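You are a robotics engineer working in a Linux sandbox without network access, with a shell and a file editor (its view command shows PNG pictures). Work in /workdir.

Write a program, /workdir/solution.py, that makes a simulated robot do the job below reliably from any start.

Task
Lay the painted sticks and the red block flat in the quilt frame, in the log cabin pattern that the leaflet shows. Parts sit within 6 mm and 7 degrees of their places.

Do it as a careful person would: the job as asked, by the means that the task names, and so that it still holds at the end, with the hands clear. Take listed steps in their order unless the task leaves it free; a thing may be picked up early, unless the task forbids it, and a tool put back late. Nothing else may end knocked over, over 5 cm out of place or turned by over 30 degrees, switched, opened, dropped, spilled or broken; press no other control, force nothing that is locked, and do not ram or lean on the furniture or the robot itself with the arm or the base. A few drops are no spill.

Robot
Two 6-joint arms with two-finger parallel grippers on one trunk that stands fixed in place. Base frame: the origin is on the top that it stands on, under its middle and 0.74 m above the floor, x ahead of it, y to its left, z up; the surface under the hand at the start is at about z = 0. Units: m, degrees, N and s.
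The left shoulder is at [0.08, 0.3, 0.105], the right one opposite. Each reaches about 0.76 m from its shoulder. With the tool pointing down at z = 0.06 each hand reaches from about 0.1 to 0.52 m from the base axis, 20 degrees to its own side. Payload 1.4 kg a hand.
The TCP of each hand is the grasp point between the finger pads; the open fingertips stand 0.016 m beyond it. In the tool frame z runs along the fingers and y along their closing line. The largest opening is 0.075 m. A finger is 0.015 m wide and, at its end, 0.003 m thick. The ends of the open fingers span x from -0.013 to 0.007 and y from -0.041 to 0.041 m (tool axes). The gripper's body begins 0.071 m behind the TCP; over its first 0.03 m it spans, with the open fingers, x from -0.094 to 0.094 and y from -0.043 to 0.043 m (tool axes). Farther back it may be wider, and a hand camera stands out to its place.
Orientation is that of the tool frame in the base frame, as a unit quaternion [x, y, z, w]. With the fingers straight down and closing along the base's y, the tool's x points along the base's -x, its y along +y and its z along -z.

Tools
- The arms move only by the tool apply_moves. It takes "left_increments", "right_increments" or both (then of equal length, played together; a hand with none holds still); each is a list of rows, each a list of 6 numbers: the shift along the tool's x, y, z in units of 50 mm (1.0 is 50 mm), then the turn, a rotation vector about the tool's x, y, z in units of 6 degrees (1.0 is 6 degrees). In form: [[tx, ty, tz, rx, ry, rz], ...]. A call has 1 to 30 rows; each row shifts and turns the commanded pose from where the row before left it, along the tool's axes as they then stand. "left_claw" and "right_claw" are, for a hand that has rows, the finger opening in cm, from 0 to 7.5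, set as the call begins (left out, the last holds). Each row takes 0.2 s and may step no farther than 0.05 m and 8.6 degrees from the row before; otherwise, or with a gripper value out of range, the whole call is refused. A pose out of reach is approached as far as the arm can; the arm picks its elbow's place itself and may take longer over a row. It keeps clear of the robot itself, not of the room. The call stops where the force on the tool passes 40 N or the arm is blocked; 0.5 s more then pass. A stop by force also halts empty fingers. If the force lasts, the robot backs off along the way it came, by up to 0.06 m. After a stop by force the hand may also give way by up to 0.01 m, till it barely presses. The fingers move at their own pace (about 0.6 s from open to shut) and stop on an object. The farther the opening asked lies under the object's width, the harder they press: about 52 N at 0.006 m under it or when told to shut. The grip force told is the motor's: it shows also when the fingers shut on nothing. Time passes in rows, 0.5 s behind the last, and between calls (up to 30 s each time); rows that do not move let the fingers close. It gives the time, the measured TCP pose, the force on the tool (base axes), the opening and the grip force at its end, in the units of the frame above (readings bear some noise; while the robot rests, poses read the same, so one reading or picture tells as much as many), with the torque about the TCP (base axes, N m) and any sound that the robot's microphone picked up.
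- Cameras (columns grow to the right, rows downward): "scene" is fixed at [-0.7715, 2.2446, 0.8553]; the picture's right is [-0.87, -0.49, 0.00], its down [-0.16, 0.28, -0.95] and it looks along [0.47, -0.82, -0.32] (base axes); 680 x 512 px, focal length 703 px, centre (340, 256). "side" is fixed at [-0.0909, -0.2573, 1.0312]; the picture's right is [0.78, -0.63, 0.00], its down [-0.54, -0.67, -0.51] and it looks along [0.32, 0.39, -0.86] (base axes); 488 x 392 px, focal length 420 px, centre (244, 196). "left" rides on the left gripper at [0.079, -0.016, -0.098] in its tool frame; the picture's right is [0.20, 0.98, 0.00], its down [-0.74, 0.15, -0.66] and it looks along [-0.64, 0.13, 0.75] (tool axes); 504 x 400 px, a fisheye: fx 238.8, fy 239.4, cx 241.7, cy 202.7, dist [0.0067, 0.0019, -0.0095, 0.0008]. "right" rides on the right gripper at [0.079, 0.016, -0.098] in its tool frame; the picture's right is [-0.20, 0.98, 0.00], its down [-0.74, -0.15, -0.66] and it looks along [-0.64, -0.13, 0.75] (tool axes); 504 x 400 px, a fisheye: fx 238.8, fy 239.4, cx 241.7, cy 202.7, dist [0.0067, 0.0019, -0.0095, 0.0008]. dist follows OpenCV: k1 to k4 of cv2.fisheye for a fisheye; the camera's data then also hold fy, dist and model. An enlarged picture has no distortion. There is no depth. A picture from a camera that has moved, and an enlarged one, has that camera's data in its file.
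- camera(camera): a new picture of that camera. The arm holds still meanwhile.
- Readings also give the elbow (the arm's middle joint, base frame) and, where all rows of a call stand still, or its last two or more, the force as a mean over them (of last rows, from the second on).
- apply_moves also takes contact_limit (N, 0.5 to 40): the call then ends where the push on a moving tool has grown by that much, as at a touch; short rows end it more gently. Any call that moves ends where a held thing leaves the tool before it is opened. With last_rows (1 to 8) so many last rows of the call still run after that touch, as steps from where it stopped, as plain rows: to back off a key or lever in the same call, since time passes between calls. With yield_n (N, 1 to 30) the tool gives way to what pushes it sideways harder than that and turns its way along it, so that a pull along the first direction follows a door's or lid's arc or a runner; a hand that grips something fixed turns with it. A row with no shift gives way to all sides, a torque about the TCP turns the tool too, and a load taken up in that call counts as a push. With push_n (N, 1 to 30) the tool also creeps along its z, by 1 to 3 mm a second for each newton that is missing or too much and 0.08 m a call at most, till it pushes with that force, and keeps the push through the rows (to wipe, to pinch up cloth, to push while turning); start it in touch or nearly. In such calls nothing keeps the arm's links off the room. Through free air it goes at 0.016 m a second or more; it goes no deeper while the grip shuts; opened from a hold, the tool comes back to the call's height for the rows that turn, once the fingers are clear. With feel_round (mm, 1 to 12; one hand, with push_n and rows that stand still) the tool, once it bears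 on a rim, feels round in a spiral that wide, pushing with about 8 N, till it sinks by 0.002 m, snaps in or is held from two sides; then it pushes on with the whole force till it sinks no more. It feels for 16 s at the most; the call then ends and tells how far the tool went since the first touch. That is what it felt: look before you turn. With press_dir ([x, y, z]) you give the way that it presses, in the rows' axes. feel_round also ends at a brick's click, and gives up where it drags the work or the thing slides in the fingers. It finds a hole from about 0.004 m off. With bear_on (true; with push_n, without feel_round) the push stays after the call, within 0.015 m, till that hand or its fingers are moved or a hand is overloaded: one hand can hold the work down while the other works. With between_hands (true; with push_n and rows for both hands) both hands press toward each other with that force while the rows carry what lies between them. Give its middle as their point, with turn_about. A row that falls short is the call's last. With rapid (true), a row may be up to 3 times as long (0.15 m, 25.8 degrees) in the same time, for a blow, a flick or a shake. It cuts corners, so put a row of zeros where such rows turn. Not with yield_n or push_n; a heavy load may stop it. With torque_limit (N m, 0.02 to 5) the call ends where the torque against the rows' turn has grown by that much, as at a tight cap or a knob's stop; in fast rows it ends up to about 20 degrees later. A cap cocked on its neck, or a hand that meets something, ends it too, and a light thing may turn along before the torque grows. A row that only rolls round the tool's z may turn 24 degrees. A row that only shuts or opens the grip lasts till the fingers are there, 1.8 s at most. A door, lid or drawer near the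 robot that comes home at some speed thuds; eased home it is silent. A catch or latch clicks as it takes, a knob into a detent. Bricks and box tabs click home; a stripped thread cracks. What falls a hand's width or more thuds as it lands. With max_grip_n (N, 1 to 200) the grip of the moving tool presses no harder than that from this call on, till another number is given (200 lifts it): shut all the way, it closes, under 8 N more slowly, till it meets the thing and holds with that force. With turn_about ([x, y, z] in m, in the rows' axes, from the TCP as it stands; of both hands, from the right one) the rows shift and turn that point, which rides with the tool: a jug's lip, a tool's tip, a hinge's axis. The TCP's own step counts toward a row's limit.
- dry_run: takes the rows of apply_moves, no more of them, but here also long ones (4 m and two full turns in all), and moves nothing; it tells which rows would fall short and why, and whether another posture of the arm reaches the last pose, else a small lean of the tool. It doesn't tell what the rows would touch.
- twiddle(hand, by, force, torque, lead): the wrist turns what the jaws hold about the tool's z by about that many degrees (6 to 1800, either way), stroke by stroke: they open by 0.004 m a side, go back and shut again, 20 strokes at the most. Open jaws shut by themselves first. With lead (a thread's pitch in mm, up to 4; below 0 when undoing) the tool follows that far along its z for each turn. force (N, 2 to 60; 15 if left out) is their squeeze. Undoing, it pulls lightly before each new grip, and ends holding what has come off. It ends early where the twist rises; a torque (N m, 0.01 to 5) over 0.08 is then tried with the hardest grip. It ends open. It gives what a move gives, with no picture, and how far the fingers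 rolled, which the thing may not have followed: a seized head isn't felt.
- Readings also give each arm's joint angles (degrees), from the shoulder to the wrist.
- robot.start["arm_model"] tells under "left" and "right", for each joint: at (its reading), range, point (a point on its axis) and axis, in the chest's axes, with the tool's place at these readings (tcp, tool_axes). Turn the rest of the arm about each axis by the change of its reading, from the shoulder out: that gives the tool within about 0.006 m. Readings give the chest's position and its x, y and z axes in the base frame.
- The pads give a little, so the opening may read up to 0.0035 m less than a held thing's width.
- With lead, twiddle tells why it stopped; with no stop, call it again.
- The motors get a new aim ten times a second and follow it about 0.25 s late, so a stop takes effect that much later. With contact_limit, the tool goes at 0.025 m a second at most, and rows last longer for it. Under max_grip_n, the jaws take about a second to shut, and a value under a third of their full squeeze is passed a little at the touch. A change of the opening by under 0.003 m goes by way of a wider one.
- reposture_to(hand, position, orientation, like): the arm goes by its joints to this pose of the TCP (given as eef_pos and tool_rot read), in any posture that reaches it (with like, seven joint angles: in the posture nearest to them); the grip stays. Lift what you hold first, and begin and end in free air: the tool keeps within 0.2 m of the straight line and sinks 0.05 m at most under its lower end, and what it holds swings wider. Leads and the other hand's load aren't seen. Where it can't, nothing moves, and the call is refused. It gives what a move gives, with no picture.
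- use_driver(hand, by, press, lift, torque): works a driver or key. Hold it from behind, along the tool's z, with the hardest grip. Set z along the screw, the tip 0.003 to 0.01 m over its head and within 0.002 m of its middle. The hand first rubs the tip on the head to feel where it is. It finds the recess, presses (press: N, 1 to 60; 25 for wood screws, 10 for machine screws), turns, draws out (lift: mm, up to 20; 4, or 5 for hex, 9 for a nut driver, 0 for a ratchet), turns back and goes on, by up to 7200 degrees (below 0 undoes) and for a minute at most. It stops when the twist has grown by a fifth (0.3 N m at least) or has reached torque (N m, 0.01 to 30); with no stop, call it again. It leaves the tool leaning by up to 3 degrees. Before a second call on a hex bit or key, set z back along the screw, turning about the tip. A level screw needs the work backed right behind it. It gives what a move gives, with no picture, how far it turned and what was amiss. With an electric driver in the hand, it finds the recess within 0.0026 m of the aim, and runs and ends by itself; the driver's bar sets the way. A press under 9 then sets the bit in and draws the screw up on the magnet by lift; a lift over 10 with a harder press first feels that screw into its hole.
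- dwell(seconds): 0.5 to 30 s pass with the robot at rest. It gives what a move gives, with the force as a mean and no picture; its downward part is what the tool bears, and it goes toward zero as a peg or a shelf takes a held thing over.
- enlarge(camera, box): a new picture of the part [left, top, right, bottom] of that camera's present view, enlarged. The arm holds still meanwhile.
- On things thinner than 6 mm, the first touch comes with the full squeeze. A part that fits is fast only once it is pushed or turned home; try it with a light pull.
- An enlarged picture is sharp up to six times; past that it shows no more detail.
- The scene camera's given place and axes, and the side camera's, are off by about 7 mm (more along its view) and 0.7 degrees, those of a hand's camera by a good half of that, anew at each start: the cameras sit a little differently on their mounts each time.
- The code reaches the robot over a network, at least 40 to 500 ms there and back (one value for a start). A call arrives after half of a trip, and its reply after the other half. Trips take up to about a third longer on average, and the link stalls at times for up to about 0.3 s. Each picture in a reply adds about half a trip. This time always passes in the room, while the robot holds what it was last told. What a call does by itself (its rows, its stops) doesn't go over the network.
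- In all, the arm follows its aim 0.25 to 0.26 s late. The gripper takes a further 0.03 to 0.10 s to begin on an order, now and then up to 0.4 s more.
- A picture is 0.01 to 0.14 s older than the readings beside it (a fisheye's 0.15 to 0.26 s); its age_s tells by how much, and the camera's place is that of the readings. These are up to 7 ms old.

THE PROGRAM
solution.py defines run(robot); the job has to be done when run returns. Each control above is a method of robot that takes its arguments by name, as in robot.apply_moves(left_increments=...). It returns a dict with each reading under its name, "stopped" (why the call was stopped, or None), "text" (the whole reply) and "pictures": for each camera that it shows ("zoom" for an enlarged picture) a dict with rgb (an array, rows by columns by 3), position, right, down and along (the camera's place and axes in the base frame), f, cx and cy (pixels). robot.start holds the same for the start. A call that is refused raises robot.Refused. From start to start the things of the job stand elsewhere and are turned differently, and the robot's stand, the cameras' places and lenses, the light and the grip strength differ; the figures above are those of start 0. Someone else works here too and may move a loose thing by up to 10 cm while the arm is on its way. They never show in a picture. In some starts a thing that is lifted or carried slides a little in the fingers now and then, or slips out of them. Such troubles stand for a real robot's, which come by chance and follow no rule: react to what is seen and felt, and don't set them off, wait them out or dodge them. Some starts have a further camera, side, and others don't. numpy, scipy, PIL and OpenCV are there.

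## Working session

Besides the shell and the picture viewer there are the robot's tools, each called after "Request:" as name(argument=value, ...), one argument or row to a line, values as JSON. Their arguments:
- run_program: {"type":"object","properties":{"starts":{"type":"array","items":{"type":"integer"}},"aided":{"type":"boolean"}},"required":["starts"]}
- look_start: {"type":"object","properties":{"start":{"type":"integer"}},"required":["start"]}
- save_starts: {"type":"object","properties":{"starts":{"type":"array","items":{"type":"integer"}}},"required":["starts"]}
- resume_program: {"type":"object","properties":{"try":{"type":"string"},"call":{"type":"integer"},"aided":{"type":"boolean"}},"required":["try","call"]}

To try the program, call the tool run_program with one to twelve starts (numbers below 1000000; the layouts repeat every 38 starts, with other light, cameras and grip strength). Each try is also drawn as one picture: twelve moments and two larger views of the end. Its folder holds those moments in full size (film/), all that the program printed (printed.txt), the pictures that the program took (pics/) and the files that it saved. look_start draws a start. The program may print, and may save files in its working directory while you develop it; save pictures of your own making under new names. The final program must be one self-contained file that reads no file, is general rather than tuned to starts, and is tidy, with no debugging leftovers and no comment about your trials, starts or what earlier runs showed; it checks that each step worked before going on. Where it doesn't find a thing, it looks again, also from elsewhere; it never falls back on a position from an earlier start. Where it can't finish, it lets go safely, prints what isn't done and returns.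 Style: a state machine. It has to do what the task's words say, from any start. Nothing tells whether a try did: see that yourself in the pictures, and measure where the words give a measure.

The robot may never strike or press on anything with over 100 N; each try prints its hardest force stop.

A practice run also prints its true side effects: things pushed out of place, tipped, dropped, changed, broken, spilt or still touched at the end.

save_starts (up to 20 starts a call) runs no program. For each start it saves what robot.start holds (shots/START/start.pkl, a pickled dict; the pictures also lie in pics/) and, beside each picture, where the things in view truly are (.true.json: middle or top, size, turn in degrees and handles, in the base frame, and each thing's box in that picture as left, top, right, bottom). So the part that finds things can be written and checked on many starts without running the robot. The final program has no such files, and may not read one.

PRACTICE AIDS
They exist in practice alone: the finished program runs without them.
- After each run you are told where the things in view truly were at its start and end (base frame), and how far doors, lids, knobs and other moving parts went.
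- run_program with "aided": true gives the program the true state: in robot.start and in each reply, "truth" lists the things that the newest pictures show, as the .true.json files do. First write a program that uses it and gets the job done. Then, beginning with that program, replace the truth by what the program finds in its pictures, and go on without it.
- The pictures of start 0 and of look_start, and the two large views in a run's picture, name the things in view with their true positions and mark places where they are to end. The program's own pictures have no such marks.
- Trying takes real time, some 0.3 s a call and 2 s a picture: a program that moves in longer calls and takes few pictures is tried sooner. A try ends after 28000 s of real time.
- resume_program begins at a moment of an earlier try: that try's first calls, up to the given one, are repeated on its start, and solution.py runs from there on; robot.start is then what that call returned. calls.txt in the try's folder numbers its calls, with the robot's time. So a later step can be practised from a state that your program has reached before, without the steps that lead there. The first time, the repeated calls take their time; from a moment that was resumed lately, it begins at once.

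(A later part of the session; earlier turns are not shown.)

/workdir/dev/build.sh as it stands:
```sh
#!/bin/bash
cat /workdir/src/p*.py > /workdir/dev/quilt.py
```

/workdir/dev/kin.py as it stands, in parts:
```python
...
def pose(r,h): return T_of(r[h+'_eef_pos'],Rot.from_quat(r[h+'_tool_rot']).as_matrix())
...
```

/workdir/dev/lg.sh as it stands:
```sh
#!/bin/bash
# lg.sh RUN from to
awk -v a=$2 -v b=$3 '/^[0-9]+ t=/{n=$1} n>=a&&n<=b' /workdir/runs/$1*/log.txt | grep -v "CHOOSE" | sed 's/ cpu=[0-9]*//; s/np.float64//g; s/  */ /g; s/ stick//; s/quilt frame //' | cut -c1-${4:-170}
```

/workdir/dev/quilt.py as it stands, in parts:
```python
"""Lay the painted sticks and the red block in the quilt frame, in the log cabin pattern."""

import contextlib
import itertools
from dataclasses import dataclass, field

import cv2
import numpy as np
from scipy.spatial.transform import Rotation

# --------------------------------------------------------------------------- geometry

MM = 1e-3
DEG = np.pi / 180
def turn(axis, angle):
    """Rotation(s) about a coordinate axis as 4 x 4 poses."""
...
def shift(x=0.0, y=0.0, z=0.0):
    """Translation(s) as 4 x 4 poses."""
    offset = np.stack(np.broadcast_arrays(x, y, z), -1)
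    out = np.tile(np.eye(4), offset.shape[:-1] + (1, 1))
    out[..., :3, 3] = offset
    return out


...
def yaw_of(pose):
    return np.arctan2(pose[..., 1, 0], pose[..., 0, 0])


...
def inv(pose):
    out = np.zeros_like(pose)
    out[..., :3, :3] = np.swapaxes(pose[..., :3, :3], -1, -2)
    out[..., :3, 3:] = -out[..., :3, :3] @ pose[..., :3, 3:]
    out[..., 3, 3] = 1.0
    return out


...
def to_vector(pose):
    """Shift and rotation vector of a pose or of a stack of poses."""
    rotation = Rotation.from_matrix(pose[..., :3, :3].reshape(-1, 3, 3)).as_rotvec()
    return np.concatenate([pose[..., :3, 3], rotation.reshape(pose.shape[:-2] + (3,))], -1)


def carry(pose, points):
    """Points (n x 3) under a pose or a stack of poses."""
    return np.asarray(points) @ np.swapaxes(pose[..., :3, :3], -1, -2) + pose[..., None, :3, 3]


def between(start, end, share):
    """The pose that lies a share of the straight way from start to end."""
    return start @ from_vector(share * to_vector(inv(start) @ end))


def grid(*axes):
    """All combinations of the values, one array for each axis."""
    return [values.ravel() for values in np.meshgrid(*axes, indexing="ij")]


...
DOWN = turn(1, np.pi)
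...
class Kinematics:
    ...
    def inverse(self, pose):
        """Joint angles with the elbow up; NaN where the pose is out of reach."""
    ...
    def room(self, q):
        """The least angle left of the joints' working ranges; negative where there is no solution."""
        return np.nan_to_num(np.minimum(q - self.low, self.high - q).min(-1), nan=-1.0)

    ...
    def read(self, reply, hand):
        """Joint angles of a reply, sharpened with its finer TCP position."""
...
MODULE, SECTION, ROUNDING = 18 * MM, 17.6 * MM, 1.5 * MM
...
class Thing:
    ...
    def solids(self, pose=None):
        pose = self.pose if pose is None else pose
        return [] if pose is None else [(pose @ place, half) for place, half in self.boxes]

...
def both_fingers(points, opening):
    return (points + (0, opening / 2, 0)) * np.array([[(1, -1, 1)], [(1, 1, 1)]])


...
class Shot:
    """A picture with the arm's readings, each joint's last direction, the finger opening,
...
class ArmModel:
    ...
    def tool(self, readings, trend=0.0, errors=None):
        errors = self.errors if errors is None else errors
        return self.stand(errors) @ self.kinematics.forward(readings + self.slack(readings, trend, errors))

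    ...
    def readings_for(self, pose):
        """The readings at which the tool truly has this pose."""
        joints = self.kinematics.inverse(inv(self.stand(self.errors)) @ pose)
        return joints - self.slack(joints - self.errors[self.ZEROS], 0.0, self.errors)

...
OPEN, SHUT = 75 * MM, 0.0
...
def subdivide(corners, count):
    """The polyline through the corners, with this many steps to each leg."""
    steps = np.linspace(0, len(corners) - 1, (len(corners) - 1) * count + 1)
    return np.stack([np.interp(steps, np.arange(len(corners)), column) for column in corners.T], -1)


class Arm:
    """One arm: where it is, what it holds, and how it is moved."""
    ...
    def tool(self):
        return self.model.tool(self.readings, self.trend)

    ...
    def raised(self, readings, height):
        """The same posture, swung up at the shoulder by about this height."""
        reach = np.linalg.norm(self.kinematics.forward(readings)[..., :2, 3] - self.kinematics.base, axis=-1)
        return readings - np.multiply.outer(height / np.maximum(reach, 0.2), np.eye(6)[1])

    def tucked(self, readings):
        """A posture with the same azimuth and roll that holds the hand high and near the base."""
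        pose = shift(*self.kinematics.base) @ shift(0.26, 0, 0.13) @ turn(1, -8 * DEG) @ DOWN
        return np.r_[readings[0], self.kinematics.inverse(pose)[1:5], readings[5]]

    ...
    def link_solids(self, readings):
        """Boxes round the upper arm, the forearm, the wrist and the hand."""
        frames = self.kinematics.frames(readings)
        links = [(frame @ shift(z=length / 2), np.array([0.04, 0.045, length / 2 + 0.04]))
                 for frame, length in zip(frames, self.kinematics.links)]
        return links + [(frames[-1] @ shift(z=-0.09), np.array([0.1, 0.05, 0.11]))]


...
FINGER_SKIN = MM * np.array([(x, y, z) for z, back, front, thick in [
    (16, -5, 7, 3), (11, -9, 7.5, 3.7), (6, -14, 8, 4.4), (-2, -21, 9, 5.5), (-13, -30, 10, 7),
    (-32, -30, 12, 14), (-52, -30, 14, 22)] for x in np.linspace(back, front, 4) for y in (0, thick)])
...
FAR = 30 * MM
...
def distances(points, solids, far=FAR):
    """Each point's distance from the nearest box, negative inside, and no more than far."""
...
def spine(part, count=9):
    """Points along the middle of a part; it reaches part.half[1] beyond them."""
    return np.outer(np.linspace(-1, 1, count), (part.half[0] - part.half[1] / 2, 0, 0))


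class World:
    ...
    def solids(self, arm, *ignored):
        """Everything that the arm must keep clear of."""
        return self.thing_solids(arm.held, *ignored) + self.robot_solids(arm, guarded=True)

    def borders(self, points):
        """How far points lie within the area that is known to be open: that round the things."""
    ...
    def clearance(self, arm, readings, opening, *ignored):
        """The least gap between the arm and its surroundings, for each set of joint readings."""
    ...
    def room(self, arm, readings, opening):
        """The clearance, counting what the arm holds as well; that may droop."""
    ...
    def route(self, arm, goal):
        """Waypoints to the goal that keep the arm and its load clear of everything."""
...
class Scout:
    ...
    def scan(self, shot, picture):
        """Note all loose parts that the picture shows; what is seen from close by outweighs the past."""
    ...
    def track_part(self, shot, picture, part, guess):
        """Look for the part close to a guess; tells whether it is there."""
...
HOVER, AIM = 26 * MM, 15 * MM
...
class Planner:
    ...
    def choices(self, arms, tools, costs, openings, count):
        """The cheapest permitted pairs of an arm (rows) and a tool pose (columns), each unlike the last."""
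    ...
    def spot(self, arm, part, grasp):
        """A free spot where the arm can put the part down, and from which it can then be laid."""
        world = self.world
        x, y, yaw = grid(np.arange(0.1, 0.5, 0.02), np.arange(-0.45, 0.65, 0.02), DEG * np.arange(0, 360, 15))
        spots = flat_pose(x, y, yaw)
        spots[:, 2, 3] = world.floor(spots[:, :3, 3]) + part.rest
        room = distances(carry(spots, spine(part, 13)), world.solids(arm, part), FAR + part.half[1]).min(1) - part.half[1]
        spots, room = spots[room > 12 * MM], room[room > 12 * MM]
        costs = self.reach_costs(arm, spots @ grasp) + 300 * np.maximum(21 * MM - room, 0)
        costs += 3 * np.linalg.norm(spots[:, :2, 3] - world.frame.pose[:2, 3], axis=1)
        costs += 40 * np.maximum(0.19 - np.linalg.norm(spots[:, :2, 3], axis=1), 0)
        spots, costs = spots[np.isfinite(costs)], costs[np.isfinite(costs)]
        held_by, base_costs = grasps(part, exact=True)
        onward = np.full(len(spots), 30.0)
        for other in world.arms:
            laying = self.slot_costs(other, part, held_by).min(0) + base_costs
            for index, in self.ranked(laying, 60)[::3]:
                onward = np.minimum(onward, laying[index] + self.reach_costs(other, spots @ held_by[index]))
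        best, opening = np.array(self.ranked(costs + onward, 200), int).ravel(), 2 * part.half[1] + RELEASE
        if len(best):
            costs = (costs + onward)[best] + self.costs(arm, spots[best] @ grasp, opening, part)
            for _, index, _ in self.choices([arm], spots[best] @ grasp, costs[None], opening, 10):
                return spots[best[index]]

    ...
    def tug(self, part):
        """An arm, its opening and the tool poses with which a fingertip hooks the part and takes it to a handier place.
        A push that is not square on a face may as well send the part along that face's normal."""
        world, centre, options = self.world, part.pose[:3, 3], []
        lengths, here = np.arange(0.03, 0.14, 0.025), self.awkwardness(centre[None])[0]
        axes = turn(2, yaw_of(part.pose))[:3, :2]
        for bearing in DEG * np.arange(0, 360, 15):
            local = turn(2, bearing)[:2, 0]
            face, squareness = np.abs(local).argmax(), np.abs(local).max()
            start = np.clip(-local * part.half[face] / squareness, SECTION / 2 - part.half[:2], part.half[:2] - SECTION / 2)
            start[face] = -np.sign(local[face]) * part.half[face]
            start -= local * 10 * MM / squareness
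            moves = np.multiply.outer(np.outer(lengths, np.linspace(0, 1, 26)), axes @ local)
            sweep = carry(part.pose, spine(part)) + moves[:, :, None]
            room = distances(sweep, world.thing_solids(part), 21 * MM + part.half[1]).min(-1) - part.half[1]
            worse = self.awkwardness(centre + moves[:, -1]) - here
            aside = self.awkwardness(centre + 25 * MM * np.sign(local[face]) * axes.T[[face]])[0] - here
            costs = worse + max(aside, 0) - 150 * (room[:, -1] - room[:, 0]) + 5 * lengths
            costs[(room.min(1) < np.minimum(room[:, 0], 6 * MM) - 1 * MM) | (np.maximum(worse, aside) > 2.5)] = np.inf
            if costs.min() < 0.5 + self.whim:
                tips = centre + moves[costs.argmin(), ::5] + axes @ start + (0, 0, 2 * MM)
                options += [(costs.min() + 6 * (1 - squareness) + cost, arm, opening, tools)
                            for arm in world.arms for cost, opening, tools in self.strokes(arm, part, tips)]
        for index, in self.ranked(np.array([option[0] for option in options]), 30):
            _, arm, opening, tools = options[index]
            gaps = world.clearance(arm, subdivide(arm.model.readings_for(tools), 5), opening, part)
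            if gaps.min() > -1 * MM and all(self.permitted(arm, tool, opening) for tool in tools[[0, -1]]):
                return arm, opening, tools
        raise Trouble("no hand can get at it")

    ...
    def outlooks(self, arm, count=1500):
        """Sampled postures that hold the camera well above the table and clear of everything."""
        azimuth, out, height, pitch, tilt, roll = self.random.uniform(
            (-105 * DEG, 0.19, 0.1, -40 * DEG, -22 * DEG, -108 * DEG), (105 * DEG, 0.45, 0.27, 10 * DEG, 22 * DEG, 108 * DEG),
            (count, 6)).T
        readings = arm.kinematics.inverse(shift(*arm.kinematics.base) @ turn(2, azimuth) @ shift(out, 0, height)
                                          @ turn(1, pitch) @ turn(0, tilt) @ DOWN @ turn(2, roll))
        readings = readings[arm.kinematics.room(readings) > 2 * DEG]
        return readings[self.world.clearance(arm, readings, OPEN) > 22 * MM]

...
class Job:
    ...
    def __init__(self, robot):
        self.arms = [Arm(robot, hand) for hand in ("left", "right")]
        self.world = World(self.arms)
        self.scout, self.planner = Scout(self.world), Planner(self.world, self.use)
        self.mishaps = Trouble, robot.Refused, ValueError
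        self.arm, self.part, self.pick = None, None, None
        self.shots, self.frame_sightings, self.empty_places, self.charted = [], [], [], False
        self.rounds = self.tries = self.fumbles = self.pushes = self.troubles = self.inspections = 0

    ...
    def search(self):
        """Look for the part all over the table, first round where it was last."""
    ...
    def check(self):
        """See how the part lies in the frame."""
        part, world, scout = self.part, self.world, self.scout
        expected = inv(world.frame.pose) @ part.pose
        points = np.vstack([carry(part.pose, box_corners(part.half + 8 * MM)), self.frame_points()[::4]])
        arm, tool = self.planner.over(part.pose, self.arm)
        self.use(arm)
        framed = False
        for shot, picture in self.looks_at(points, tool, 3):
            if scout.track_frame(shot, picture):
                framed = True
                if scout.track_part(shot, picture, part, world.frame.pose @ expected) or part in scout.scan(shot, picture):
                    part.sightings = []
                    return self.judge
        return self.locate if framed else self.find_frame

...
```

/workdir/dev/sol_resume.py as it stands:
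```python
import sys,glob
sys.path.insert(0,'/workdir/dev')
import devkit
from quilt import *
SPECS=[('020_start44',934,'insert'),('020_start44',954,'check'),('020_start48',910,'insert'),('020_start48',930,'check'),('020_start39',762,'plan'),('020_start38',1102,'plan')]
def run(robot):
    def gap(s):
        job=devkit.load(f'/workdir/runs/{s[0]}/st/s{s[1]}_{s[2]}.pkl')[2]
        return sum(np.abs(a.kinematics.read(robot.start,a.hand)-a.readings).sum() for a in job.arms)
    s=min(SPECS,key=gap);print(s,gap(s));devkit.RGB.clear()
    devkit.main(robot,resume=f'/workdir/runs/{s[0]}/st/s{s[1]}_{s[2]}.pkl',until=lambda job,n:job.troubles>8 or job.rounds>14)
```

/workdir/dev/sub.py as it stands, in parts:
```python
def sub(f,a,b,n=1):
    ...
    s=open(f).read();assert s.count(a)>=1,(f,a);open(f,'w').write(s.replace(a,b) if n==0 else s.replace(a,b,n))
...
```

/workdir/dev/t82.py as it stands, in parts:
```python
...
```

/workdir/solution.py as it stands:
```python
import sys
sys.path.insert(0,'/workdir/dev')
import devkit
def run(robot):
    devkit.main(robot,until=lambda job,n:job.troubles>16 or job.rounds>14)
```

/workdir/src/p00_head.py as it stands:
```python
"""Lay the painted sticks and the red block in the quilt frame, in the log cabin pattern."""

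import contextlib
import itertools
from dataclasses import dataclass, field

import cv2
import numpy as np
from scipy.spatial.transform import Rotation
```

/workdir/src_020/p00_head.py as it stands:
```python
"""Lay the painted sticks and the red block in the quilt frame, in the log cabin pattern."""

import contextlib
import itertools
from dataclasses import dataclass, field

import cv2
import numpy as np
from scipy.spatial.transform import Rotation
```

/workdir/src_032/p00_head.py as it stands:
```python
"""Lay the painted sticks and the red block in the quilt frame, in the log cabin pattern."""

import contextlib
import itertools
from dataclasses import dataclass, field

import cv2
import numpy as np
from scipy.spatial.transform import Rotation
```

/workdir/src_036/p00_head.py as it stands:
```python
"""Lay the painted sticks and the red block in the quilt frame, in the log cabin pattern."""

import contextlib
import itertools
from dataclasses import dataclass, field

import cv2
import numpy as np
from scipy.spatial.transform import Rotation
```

```bash
cd /workdir/dev; cat ofs.py; cat > t83.py <<'E'
import sys,devkit
from quilt import *
import quilt as Q
np.set_printoptions(precision=1,suppress=True,linewidth=220)
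n,_,job=devkit.load('/workdir/runs/038_start87/st/s321_put_down.pkl')
Arm.allows=lambda *a:True
Arm.ready_fingers=lambda *a:None
job.planner.use=lambda a:None
arm,part,w=job.arm,job.part,job.world
print('leaflet',w.leaflet.pose[:3,3]*1e3,'q',arm.readings/DEG,'hold',to_vector(arm.hold)*devkit.U)
spot=job.planner.spot(arm,part,inv(arm.hold));print('spot',spot is not None and to_vector(spot)*devkit.U)
goal=arm.model.readings_for(shift(z=HOVER)@spot@inv(arm.hold));print(goal/DEG)
start=arm.readings
detours = [[[], [arm.raised(end, 0.05)], [arm.raised(end, 0.04), arm.tucked(end)],
                    [arm.raised(end, 0.015), arm.tucked(end)],
                    [arm.raised(end, 0.03), arm.tucked(end), arm.tucked(end * (0.6, 1, 1, 1, 1, 0))]]
                   for end in (start, goal)]
for first,last in [(0,0),(1,1),(2,2),(2,1),(4,4)]:
    wp=np.array(detours[0][first] + detours[1][last][::-1] + [goal]);path=subdivide(np.vstack([start,wp]),6)
    print(first,last,'room',w.room(arm,path,arm.opening)*1e3);print('   clr',w.clearance(arm,path,arm.opening)*1e3)
    load=carry(arm.model.tool(path)@arm.hold,spine(arm.held));print('   border',w.borders(load).min(1)*1e3);print('   solids',distances(load,w.solids(arm),.06).min(1)*1e3)
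E
python t83.py
```

```text
from lib import *
import devkit,quilt,os
def job_at(run,n):
    devkit.RGB.clear()
    d=glob.glob(f'/workdir/runs/{run}*')[0]+'/st/'
    f=max((f for f in glob.glob(d+'s*.pkl') if int(f.split('/s')[-1].split('_')[0])<=n),key=os.path.getmtime)
    return devkit.load(f)[2],d
def shot_at(job,d,n):
    s=pickle.load(open(d+f'l{n}.shot','rb'));rgb=cv2.imread(d+f'l{n}.png')[...,::-1].copy()
    arm=next(a for a in job.arms if a.hand==s['hand']);arm.readings,arm.trend,arm.opening=s['readings'],s['trend'],s['opening']
    sh=Shot(arm.model,rgb,s['readings'],s['trend'],s['opening'],s['screens']);sh.truth=s['truth'];return arm,sh,sh.picture()
leaflet [529.2 288.9   0. ] q [47.3 60.8 23.1 48.9 17.3 19.5] hold [ -42.9   -0.5   57.1   -0.  -134.7    0. ]
spot [300.   90.   13.8   0.    0.    0. ]
[-68.  -12.2 123.4  46.  -42.6 -61.7]
0 0 room [  25.   -18.9 -105.  -106.1  -33.8    1.8   17.1]
   clr [ 25.   13.2 -39.3  17.8  25.   25.   25. ]
   border [51.7  3.7  6.4 50.2 47.  43.8 39.8]
   solids [ 48.6  54.4 -89.1 -83.5 -11.2  23.   47.8]
1 1 room [  25.    25.    25.    25.    25.    25.    25.   -19.8 -107.6  -85.7   -2.1   25.    25.    25.    25.    25.    25.    25.    17.1]
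   clr [ 25.   25.   25.   25.   25.   25.   25.   25.  -11.2  25.   25.   25.   25.   25.   25.   25.   25.   25.   25. ]
   border [ 51.7  59.7  67.7  74.9  74.9  74.9  75.    2.8   5.2  68.  118.5 107.9  83.6  76.2  68.8  61.5  54.2  47.   39.8]
   solids [ 48.6  55.3  60.   60.   60.   60.   60.   54.8 -88.3 -63.   20.6  60.   60.   60.   60.   60.   57.6  52.4  47.8]
2 2 room [ 25.   25.   25.   25.   25.   25.   25.   25.   25.   25.   25.   25.   11.6  -1.5  -8.6 -11.3  -5.6   4.3 -10.2 -16.8 -14.1  -5.8   7.6  21.   25.   25.   25.   25.   25.   24.1  17.1]
   clr [25. 25. 25. 25. 25. 25. 25. 25. 25. 25. 25. 25. 25. 25. 25. 25. 25. 25. 25. 25. 25. 25. 25. 21. 25. 25. 25. 25. 25. 25. 25.]
   border [51.7 58.1 64.5 70.9 74.9 74.9 74.9 97.8 89.3 78.7 66.  51.2 34.3 34.4 33.9 32.7 31.  29.  26.7 26.7 31.1 39.5 51.2 65.7 74.7 68.8 63.  57.1 51.3 45.5 39.8]
   solids [48.6 54.  59.5 60.  60.  60.  60.  60.  60.  60.  60.  46.6 39.6 21.1 14.1 11.3 17.1 26.9 12.4  5.8  8.5 16.9 30.3 51.5 60.  60.  60.  59.8 55.5 51.4 47.8]
2 1 room [25.  25.  25.  25.  25.  25.  25.  25.  25.  25.  25.  25.  11.6 -8.8  6.9 13.2 21.1 25.  25.  25.  25.  25.  25.  25.  17.1]
   clr [25. 25. 25. 25. 25. 25. 25. 25. 25. 25. 25. 25. 25. 25. 25. 25. 25. 25. 25. 25. 25. 25. 25. 25. 25.]
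   border [51.7 58.1 64.5 70.9 74.9 74.9 74.9 97.8 89.3 78.7 66.  51.2 34.3 32.  36.5 46.7 60.8 76.7 83.6 76.2 68.8 61.5 54.2 47.  39.8]
   solids [48.6 54.  59.5 60.  60.  60.  60.  60.  60.  60.  60.  46.6 39.6 13.8 29.5 32.5 40.4 59.7 60.  60.  60.  60.  57.6 52.4 47.8]
4 4 room [ 25.   25.   25.   25.   25.   25.   25.   25.   25.   25.   25.   24.8  11.6  11.7  11.7   5.6  -1.9   2.1   0.7  -8.1  -8.3  -9.1  -9.8   3.5   4.7  -7.5 -14.7 -15.5 -16.5 -14.9 -10.2 -18.3 -17.9 -11.5   1.2  17.9
  25.   25.   25.   25.   25.   22.4  17.1]
   clr [25.  25.  25.  25.  25.  25.  25.  25.  25.  25.  25.  25.  25.  25.  25.  25.  25.  25.  25.  25.  25.  25.  25.  25.  25.  25.  25.  25.  25.  25.  25.  25.  25.  25.  24.1 17.9 25.  25.  25.  25.  25.  25.  25. ]
   border [51.7 56.5 61.3 66.1 70.9 74.9 74.9 88.8 82.7 74.3 63.4 50.1 34.3 34.4 34.4 34.4 34.4 34.4 34.3 34.2 34.  33.6 33.1 32.4 31.7 31.2 30.5 29.7 28.8 27.8 26.7 24.8 27.3 33.8 43.7 56.4 65.9 61.5 57.1 52.8 48.4 44.1 39.8]
   solids [48.6 52.6 56.7 60.  60.  60.  60.  60.  60.  60.  60.  45.7 39.6 49.4 38.3 28.3 20.8 24.8 23.4 14.6 14.3 13.5 12.8 26.2 27.4 15.1  8.   7.1  6.2  7.7 12.4  4.3  4.7 11.2 23.8 44.7 60.  60.  59.8 56.5 53.4 50.5 47.8]
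```

```bash
cd /workdir/dev; cat > t84.py <<'E'
import sys,devkit
from quilt import *
np.set_printoptions(precision=1,suppress=True,linewidth=220)
Arm.allows=lambda *a:True
Arm.ready_fingers=lambda *a:None
n,_,job=devkit.load('/workdir/runs/038_start87/st/s295_put_down.pkl')
job.planner.use=lambda a:None
arm,part,w=job.arm,job.part,job.world
print('tip height over floor at the old place',(carry(part.pose@inv(arm.hold),both_fingers(FINGER_SKIN,.0246).reshape(-1,3))[:,2].min())*1e3)
print(job.planner.spot(arm,part,inv(arm.hold)))
k=arm.kinematics
print('low',k.low/DEG,'high',k.high/DEG)
for h in (.13,.17,.2,.23,.26):
  for p in (-8,-15,-25):
    pose = shift(*k.base) @ shift(0.26, 0, h) @ turn(1, p * DEG) @ DOWN
    q=k.inverse(pose);print(h,p,q/DEG,k.room(q)/DEG)
E
python t84.py
```

```text
tip height over floor at the old place -0.7976661348500329
None
low [-167.   -82.    12.   -68.3  -82.  -112. ] high [142.  112.  155.2  95.7  82.  112. ]
0.13 -8 [ 0.  -0.4 89.3 83.1  0.   0. ] 12.603775440850178
0.13 -15 [ 0.  -6.9 95.5 76.4  0.   0. ] 19.301359236091532
0.13 -25 [  0.  -16.2 104.4  66.8   0.    0. ] 28.967821677851163
0.17 -8 [ 0.   0.4 79.3 92.3  0.   0. ] 3.462329315007338
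0.17 -15 [ 0.  -6.  85.5 85.5  0.   0. ] 10.263024693068852
0.17 -25 [  0.  -15.3  94.6  75.7   0.    0. ] 20.091034567966155
0.2 -8 [ 0.   2.  70.6 99.3  0.   0. ] -3.597462160583567
0.2 -15 [ 0.  -4.4 77.1 92.4  0.   0. ] 3.3934253239557393
0.2 -25 [  0.  -13.7  86.4  82.3   0.    0. ] 13.488662946768017
0.23 -8 [  0.    4.6  60.6 106.8   0.    0. ] -11.074057842398606
0.23 -15 [ 0.  -2.  67.5 99.5  0.   0. ] -3.754196663512086
0.23 -25 [  0.  -11.4  77.4  89.    0.    0. ] 6.765581669115979
0.26 -8 [  0.    8.5  48.4 115.1   0.    0. ] -19.401551323067313
0.26 -15 [  0.    1.5  56.2 107.2   0.    0. ] -11.48789462963697
0.26 -25 [ 0.  -8.2 67.2 96.   0.   0. ] -0.2884293628876296
```

```bash
cd /workdir/dev; cat sub.py; python - <<'E'
from sub import *
sub('70','''                    [arm.raised(end, 0.03), arm.tucked(end), arm.tucked(end * (0.6, 1, 1, 1, 1, 0))]]
                   for end in (start, goal)]
        for first, last in sorted(itertools.product(range(5), repeat=2), key=sum):
''','''                    [arm.raised(end, 0.03), arm.tucked(end), arm.tucked(end * (0.6, 1, 1, 1, 1, 0))],
                    [arm.raised(end, 0.06), arm.raised(arm.tucked(end), 0.06)]]
                   for end in (start, goal)]
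        for first, last in sorted(itertools.product(range(6), repeat=2), key=sum):
''')
sub('80','''            costs = (costs + onward)[best] + self.costs(arm, spots[best] @ grasp, opening, part)
            for _, index, _ in self.choices([arm], spots[best] @ grasp, costs[None], opening, 10):
''','''            tools = shift(z=5 * MM if arm.held else 0.0) @ spots[best] @ grasp
            costs = (costs + onward)[best] + self.costs(arm, tools, opening, part)
            for _, index, _ in self.choices([arm], tools, costs[None], opening, 10):
''')
E
./build.sh; cat > t85.py <<'E'
import sys,devkit
from quilt import *
np.set_printoptions(precision=1,suppress=True,linewidth=220)
Arm.allows=lambda *a:True
Arm.ready_fingers=lambda *a:None
for k in (295,321,324,327,330,333,336):
    devkit.RGB.clear()
    n,_,job=devkit.load(f'/workdir/runs/038_start87/st/s{k}_put_down.pkl')
    job.planner.use=lambda a:None
    arm,part,w=job.arm,job.part,job.world
    spot=job.planner.spot(arm,part,inv(arm.hold));print(k,'spot',spot is not None and to_vector(spot)*devkit.U)
    try:
        wp=w.route(arm,arm.model.readings_for(shift(z=HOVER)@spot@inv(arm.hold)));print(len(wp),w.room(arm,subdivide(np.vstack([arm.readings,wp]),14),arm.opening).min()*1e3)
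    except Trouble as e: print(e)
E
python t85.py
```

```text
def sub(f,a,b,n=1):
    f='/workdir/'+(f if '/' in f else next('src/'+x for x in __import__('os').listdir('/workdir/src') if x.startswith('p'+f)))
    s=open(f).read();assert s.count(a)>=1,(f,a);open(f,'w').write(s.replace(a,b) if n==0 else s.replace(a,b,n))
def between(f,a,b,new):
    f='/workdir/'+(f if '/' in f else next('src/'+x for x in __import__('os').listdir('/workdir/src') if x.startswith('p'+f)))
    s=open(f).read();i=s.index(a);j=s.index(b,i+1) if b else len(s);open(f,'w').write(s[:i]+new+s[j:])
295 spot [300.   90.   13.8   0.    0.    0. ]
4 16.897758433690463
321 spot [300.   90.   13.8   0.    0.    0. ]
4 17.146827009456654
324 spot [320.   90.   13.8   0.    0.    0. ]
4 17.306580450479807
327 spot [300.   90.   13.8   0.    0.   15. ]
4 17.33834805929009
330 spot [320.   90.   13.8   0.    0.   15. ]
4 17.336911367103262
333 spot [320.   90.   13.8   0.    0.   15. ]
4 17.287262922235335
336 spot [120.  630.    8.8   0.    0.  120. ]
2 12.335078633777295
```

```bash
cd /workdir; dev/lg.sh 038_start86 409 432 170 | head -40; echo ....; dev/lg.sh 038_start86 948 985 170 | head -60; echo ....; dev/lg.sh 038_start92 835 875 200 | grep -v 'fit\|fingers' | head -50
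```

```text
409 t=638 JUDGE short blue 
 offset [-0.1 -0.1 0.6 0.1 0.3 -0. ]
409 t=638 PLAN long beige 
 fingers 410 34.6 -> 34.8
 fingers 412 24.6 -> 25.0
413 t=642 APPROACH long beige at [477.4 320. 8.2] yaw 99 left direct grasp [-0. 0. 13.8] z [0.0, 0.0, -1.0] open 35
 fingers 414 75.0 -> 74.6
 look 417 left tcp [488.2 323. 115.2]
 fit part long beige s d [-0. -0.9 -0.3 -0.1 -0. -0.3] vis [1. 1. 1. 1.] sup [1. 1. 1. 0.9] str 0.1
417 t=648 GRASP long beige 
 fingers 418 34.6 -> 34.8
 go 421 settle miss [0.1 1. 0.3] F [-5.9, -0.7, -1.5]
 go 422 settle miss [-0.6 1.1 1.6] F [-0.1, -1.1, 1.4]
 fingers 423 0.0 -> 0.0
 TROUBLE the fingers shut to 0 mm, which is not its width
423 t=657 RECOVER long beige 
 anchor 425 recover
425 t=660 PLAN long beige 
 fingers 426 34.6 -> 35.0
 fingers 428 24.6 -> 25.1
429 t=663 APPROACH long beige at [478.3 320.1 8. ] yaw 99 left direct grasp [-29.3 0. 14.4] z [0.13, -0.0, -0.99] open 35
 fingers 430 75.0 -> 75.2
 look 434 left tcp [488. 294.6 64.5]
 fit part long beige s d [ 1.1 0. -0.3 -0. -0.1 -0. ] vis [1. 1. 1. 1.] sup [0. 0. 0.2 0. ] str 0.2
 look 437 left tcp [433.6 283.9 124.7]
 fit part long beige s d [ 2. -0. -0.5 -0. -0.1 -0. ] vis [1. 1. 1. 1.] sup [0. 0. 0.2 0. ] str 0.2
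....
948 t=1368 JUDGE long yellow 
 offset [-0.6 -1.7 -1.7 -0.8 -0.1 1. ]
948 t=1368 PLAN short yellow 
948 t=1368 DRAG short yellow at [546.1 699.8 8.2] yaw 144
 fingers 949 0.0 -> 0.1
 tug left 0.0 move [548.2 721.4 10.2 540.3 641.8 10.2] lean [31. 31. 28. 25. 22. 19.]
 fingers 952 75.0 -> 74.9
 look 956 left tcp [547.3 718.7 127.2]
 fingers 957 0.0 -> 0.0
 go 960 drag miss [2.3 0.5 1. ] F [-4.6, -5.9, -0.5]
 go 961 drag miss [2.5 6.5 4.8] F [-5.8, -3.5, -0.5]
 fingers 963 75.0 -> 75.0
 DEV 965 [-0.1 -2.1 1.7 -0.6 0.3 -0.2] q [ 40.3 52.9 19.7 76.7 3.2 -96.7]
 anchor 966 resync
 look 967 left tcp [540. 644.6 122.2]
967 t=1403 PLAN short yellow 
 fingers 968 34.6 -> 34.9
 fingers 970 24.6 -> 25.0
971 t=1407 APPROACH short yellow at [530.1 638.4 8.3] yaw 137 left RELAY grasp [ 3.2 2.9 15.8] z [-0.68, -0.22, -0.7] open 35
 fingers 972 75.0 -> 74.9
 DEV 974 [ 0.2 0.1 -1.6 0.8 0.6 0.5] q [45.7 52.6 22.7 71.8 38.7 55.4]
 look 976 left tcp [521.1 666.2 124.3]
976 t=1418 GRASP short yellow 
 fingers 977 29.6 -> 28.9
 DEV 979 [-0.4 2.3 -2.3 1.6 0.4 -0.4] q [45.1 58.5 24.9 72.6 45. 71.8]
 anchor 980 resync
 go 981 settle miss [-1.1 3.7 0.8] F [-1.9, -1.8, 0.8]
 go 982 settle miss [-2.5 2.1 -2.5] F [0.1, 0.5, -0.5]
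 go 983 settle miss [-2.1 3.8 1. ] F [-8.3, -9.0, -2.8]
 go 984 settle miss [-1.4 3. 0.7] F [6.0, 8.1, -0.1]
 go 985 settle miss [-2.3 2.4 -2.7] F [-2.1, -1.9, -1.0]
 go 986 settle miss [-0.9 3.3 4.6] F [-2.1, -1.8, 0.4]
 TROUBLE the fingers came down on something
....
835 t=1409 JUDGE short teal 
 offset [ 0.7 -0.3 -0.6 0. -0.4 -0.4]
835 t=1409 PLAN long yellow 
835 t=1409 DRAG long yellow at [525.2 505. 8.6] yaw 88
 tug left 0.0 move [523.9 541.9 10.6 530.6 512.6 10.6] lean [13.2 13.2 13.2 13.2 13.2 13.2]
 DEV 841 [ 0.1 1.4 -1.5 0.6 -0.4 -0.5] q [ 31.6 43.1 33.7 79.9 -1.7 -54.6]
 anchor 842 resync
 look 843 left tcp [523.2 542. 122.9]
 go 847 drag miss [-2. 1.6 -0.2] F [-4.2, -1.8, -0.5]
 go 848 drag miss [-0.1 1.6 1.6] F [9.6, 5.5, 1.1]
 look 853 left tcp [530. 513.3 139.4]
853 t=1447 PLAN long yellow 
853 t=1447 DRAG long yellow at [527.1 478.6 9.2] yaw 89
 TROUBLE no hand can get at it
853 t=1447 RECOVER long yellow 
 anchor 854 recover
854 t=1449 PLAN long yellow 
854 t=1449 DRAG long yellow at [527.1 478.6 9.2] yaw 89
 tug left 0.0 move [520.6 441.9 11.2 536.1 467.6 11.2] lean [ 6. 6. 8.3 10.9 10.9 8.3]
 look 862 left tcp [526.7 440.3 63.1]
 go 866 drag miss [-0.1 -0.2 0.1] F [-3.9, 0.3, -0.6]
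 go 867 drag miss [-0.2 -1. -1.1] F [-7.7, -2.2, -1.3]
 look 872 left tcp [540.6 467.6 104.9]
872 t=1485 PLAN long yellow 
875 t=1488 APPROACH long yellow at [528.5 498.4 8.8] yaw 95 left RELAY grasp [-21. -1.4 15.8] z [0.26, 0.0, -0.97] open 26
 look 879 left tcp [540.3 481.6 70.1]
```

```bash
cd /workdir; ls runs/037_start147/st | grep '^s9[0-2]' | tr '\n' ' '; sed -i "s/^SPECS=.*/SPECS=[('037_start147',909,'recover')]/; s/job.troubles>8 or job.rounds>14/job.troubles>20 or job.rounds>20/" dev/sol_resume.py; cp dev/sol_resume.py solution.py; cat solution.py; sed -n '907,911p' runs/037_start147/calls.txt | cut -c1-150
```

```text
s902_grasp.pkl s909_recover.pkl s912_choose.pkl s912_drag.pkl s912_plan.pkl s92_chart.pkl import sys,glob
sys.path.insert(0,'/workdir/dev')
import devkit
from quilt import *
SPECS=[('037_start147',909,'recover')]
def run(robot):
    def gap(s):
        job=devkit.load(f'/workdir/runs/{s[0]}/st/s{s[1]}_{s[2]}.pkl')[2]
        return sum(np.abs(a.kinematics.read(robot.start,a.hand)-a.readings).sum() for a in job.arms)
    s=min(SPECS,key=gap);print(s,gap(s));devkit.RGB.clear()
    devkit.main(robot,resume=f'/workdir/runs/{s[0]}/st/s{s[1]}_{s[2]}.pkl',until=lambda job,n:job.troubles>20 or job.rounds>20)
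907 1423.6 s apply_moves
908 1425.2 s apply_moves
909 1426.8 s apply_moves
910 1428.0 s apply_moves
911 1430.0 s apply_moves
```

Request:
resume_program(
  try="037_start147",
  call=909,
)

```text
start 147: the program ran to its end; ended at 1887 s after 293 calls; force stops 0; side effects: none; picture: runs/039_start147/film.png
truly, at the start (base frame, m): quilt frame middle [0.359, 0.29, 0.01], turned -92.0 degrees; red block middle [0.259, 0.636, 0.014], turned -55.0 degrees; short yellow stick middle [0.126, 0.633, 0.009], turned 11.0 degrees; long yellow stick middle [0.608, 0.664, 0.009], turned -151.0 degrees; short teal stick middle [0.521, 0.017, 0.009], turned -88.0 degrees; long teal stick middle [0.45, -0.164, 0.009], turned 145.0 degrees; short pink stick middle [0.152, 0.4, 0.009], turned -110.0 degrees; long pink stick middle [0.444, 0.788, 0.009], turned -10.0 degrees; short purple stick middle [0.343, -0.157, 0.009], turned -14.0 degrees; long purple stick middle [0.344, 0.105, 0.014], turned -21.0 degrees; short beige stick middle [0.261, 0.507, 0.014], turned -96.0 degrees; long beige stick middle [0.116, 0.524, 0.009], turned -102.0 degrees; short blue stick middle [0.269, 0.042, 0.014], turned 0.0 degrees; long blue stick middle [0.31, -0.074, 0.014], turned -13.0 degrees; short white stick middle [0.405, 0.522, 0.014], turned 4.0 degrees; long white stick middle [0.401, 0.585, 0.014], turned 0.0 degrees
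truly, at the end (base frame, m): quilt frame middle [0.359, 0.29, 0.01], turned -92.0 degrees; red block middle [0.358, 0.29, 0.02], turned 87.0 degrees; short yellow stick middle [0.356, 0.261, 0.02], turned -2.0 degrees; long yellow stick middle [0.388, 0.278, 0.02], turned 88.0 degrees; short teal stick middle [0.369, 0.318, 0.02], turned -2.0 degrees; long teal stick middle [0.331, 0.293, 0.02], turned -92.0 degrees; short pink stick middle [0.356, 0.243, 0.02], turned 178.0 degrees; long pink stick middle [0.405, 0.278, 0.02], turned -92.0 degrees; short purple stick middle [0.372, 0.336, 0.02], turned -2.0 degrees; long purple stick middle [0.313, 0.293, 0.02], turned 88.0 degrees; short beige stick middle [0.357, 0.226, 0.02], turned 178.0 degrees; long beige stick middle [0.423, 0.277, 0.02], turned 88.0 degrees; short blue stick middle [0.372, 0.353, 0.02], turned -2.0 degrees; long blue stick middle [0.296, 0.293, 0.02], turned 88.0 degrees; short white stick middle [0.357, 0.208, 0.02], turned -2.0 degrees; long white stick middle [0.441, 0.277, 0.02], turned 88.0 degrees
('037_start147', 909, 'recover') 0.02992563598044138
All parts lie in the frame.
```

```bash
cd /workdir/dev; awk 'length>120{print FILENAME":"FNR": "length": "$0}' ../src/p*.py; python - <<'E'
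import ast,re,collections
src=open('quilt.py').read();tree=ast.parse(src)
names=collections.Counter(re.findall(r'[A-Za-z_]\w*',re.sub(r'""".*?"""|#.*?\n','',src,flags=re.S)))
print('once:',[n for n,c in names.items() if c==1 and re.search(r'(def |class |^\s*|self\.|, )'+n+r'\b\s*(\(|=|,|:)',src,re.M) and (re.search(r'(def|class) '+n+r'\b',src) or re.search(r'\b'+n+r'\b[^=\n(]*[^=!<>]=[^=]',src))])
for f in ast.walk(tree):
    if isinstance(f,ast.FunctionDef):
        st={n.id for n in ast.walk(f) if isinstance(n,ast.Name) and isinstance(n.ctx,ast.Store)}|{a.arg for a in f.args.args}
        ld={n.id for n in ast.walk(f) if isinstance(n,ast.Name) and isinstance(n.ctx,ast.Load)}
        u=st-ld-{'_','self'}
        if u: print(f.name,u)
E
grep -n -i 'truth\|start [0-9]\|trial\|debug\|todo\|open(\|print(' quilt.py
```

```text
../src/p60_arm.py:134: 124:         return Shot(self.model, rgb, self.readings, self.trend, self.opening, screens + self.link_solids(self.readings)[:1])
../src/p80_planning.py:222: 122:         room = distances(carry(spots, spine(part, 13)), world.solids(arm, part), FAR + part.half[1]).min(1) - part.half[1]
../src/p80_planning.py:275: 124:             start = np.clip(-local * part.half[face] / squareness, SECTION / 2 - part.half[:2], part.half[:2] - SECTION / 2)
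../src/p80_planning.py:318: 126:             (-105 * DEG, 0.19, 0.1, -40 * DEG, -22 * DEG, -108 * DEG), (105 * DEG, 0.45, 0.27, 10 * DEG, 22 * DEG, 108 * DEG),
../src/p80_planning.py:331: 123:             costs = self.costs(arm, shift(z=2 * HOVER) @ tools, OPEN) + 3 * (1 + tools[:, 2, 2]) + 2 * (arm is not current)
../src/p90_job.py:365: 123:                 if scout.track_part(shot, picture, part, world.frame.pose @ expected) or part in scout.scan(shot, picture):
once: ['between']
1668:                print(f"{self.part.name if self.part else 'survey'}: {mishap}")
2144:        print("Not laid: " + ", ".join(left) if left else "All parts lie in the frame.")
```

```bash
cd /workdir/dev; python - <<'E'
from sub import *
between('10','def between(start','def grid(','')
sub('60','''        return Shot(self.model, rgb, self.readings, self.trend, self.opening, screens + self.link_solids(self.readings)[:1])
''','''        upper_arm = self.link_solids(self.readings)[0]
        return Shot(self.model, rgb, self.readings, self.trend, self.opening, [*screens, upper_arm])
''')
sub('80','''        room = distances(carry(spots, spine(part, 13)), world.solids(arm, part), FAR + part.half[1]).min(1) - part.half[1]
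''','''        gaps = distances(carry(spots, spine(part, 13)), world.solids(arm, part), FAR + part.half[1])
        room = gaps.min(1) - part.half[1]
''')
sub('80','''        axes = turn(2, yaw_of(part.pose))[:3, :2]
''','''        axes, inset = turn(2, yaw_of(part.pose))[:3, :2], part.half[:2] - SECTION / 2
''')
sub('80','''np.clip(-local * part.half[face] / squareness, SECTION / 2 - part.half[:2], part.half[:2] - SECTION / 2)''','''np.clip(-local * part.half[face] / squareness, -inset, inset)''')
sub('80','''        azimuth, out, height, pitch, tilt, roll = self.random.uniform(
            (-105 * DEG, 0.19, 0.1, -40 * DEG, -22 * DEG, -108 * DEG), (105 * DEG, 0.45, 0.27, 10 * DEG, 22 * DEG, 108 * DEG),
            (count, 6)).T
''','''        azimuth, out, height, pitch, tilt, roll = self.random.uniform(
            (-105 * DEG, 0.19, 0.1, -40 * DEG, -22 * DEG, -108 * DEG),
            (105 * DEG, 0.45, 0.27, 10 * DEG, 22 * DEG, 108 * DEG), (count, 6)).T
''')
sub('80','''            costs = self.costs(arm, shift(z=2 * HOVER) @ tools, OPEN) + 3 * (1 + tools[:, 2, 2]) + 2 * (arm is not current)
            options.append((costs.min(), arm, tools[costs.argmin()]))
''','''            costs = self.costs(arm, shift(z=2 * HOVER) @ tools, OPEN) + 3 * (1 + tools[:, 2, 2])
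            options.append((costs.min() + 2 * (arm is not current), arm, tools[costs.argmin()]))
''')
sub('90','''                framed = True
                if scout.track_part(shot, picture, part, world.frame.pose @ expected) or part in scout.scan(shot, picture):
''','''                framed, guess = True, world.frame.pose @ expected
                if scout.track_part(shot, picture, part, guess) or part in scout.scan(shot, picture):
''')
sub('90','''        self.mishaps = Trouble, robot.Refused, ValueError
''','''        # A computation that finds nothing to work on is a mishap as well.
        self.mishaps = Trouble, robot.Refused, ValueError, IndexError, cv2.error
''')
sub('00','''"""Lay the painted sticks and the red block in the quilt frame, in the log cabin pattern."""
''','''"""Lay the painted sticks and the red block in the quilt frame, in the log cabin pattern.

The state machine is the class Job, at the end of the file:

    begin -> survey -> calibrate -> chart -> choose             get to know the table and the arms
    choose -> plan -> approach -> grasp -> bring -> insert      one part, in the leaflet's order
    insert -> check -> judge -> (push | press -> check) -> choose
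    search, locate, find_frame, review                          look again for what has moved
    drag, put_down                                              get a part to where it can be taken well
    recover                                                     after any step that did not work
    choose -> inspect -> finish                                 look the quilt over, clear the hands away
"""
''')
E
./build.sh; python -c "import quilt"; awk 'length>120' quilt.py; tail -c 200 ../src/p00_head.py | cat -A | tail -4; grep -n -B3 '^# -----' quilt.py | head -60; python t85.py | head -4; python t82.py 037_start147 779 4 | tail -5
```

```text
import cv2$
import numpy as np$
from scipy.spatial.transform import Rotation$
$
19-import numpy as np
20-from scipy.spatial.transform import Rotation
21-
22:# --------------------------------------------------------------------------- geometry
--
103-DOWN = turn(1, np.pi)
104-
105-
106:# --------------------------------------------------------------------------- arm model
--
188-        return q + slope.T @ np.linalg.solve(slope @ slope.T + 0.02 * np.eye(3), miss)
189-
190-
191:# --------------------------------------------------------------------------- things
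--
309-    return parts + [Part("red block", "red", MODULE + SECTION, MODULE + SECTION, shift(z=level))]
310-
311-
312:# --------------------------------------------------------------------------- vision
--
577-    return trays
578-
579-
580:# --------------------------------------------------------------------------- calibration
--
749-        each.pose = flat_pose(*place, each.height)
750-
751-
752:# --------------------------------------------------------------------------- arm control
--
908-        return links + [(frames[-1] @ shift(z=-0.09), np.array([0.1, 0.05, 0.11]))]
909-
910-
911:# --------------------------------------------------------------------------- the table
--
1080-        raise NoWay(f"the {arm.hand} arm has no free way")
1081-
1082-
1083:# --------------------------------------------------------------------------- finding things
--
1298-        return (sample(covered, pixels) < 0.5) * np.minimum(0.25 / ranges, 1) * np.sqrt(np.abs(rays[..., 2]) / ranges)
1299-
1300-
1301:# --------------------------------------------------------------------------- planning
--
1646-        return readings[fine], np.linalg.norm(strays[fine], axis=1)
1647-
1648-
1649:# --------------------------------------------------------------------------- the job
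295 spot [300.   90.   13.8   0.    0.    0. ]
4 16.897758433690463
321 spot [300.   90.   13.8   0.    0.    0. ]
4 17.146827009456654
short teal stick [519.3  17.4   7.7] 88.92127196197391 0
   tug left 0.0 28.6s lean [10.1 13.  19.  22.  25.  31. ]
      [517.4  54.3   9.7 517.4  54.3   9.7] [548.6 -71.9   9.7 548.6 -71.9   9.7]
short teal stick [ 550.6 -108.8    7.7] 88.92127196197391 0
  pick right False
```

```bash
cd /workdir; cp dev/quilt.py solution.py; rm -rf src_040; cp -r src src_040; md5sum solution.py
```

```text
631d077551133518040df4eb205403cb  solution.py
```

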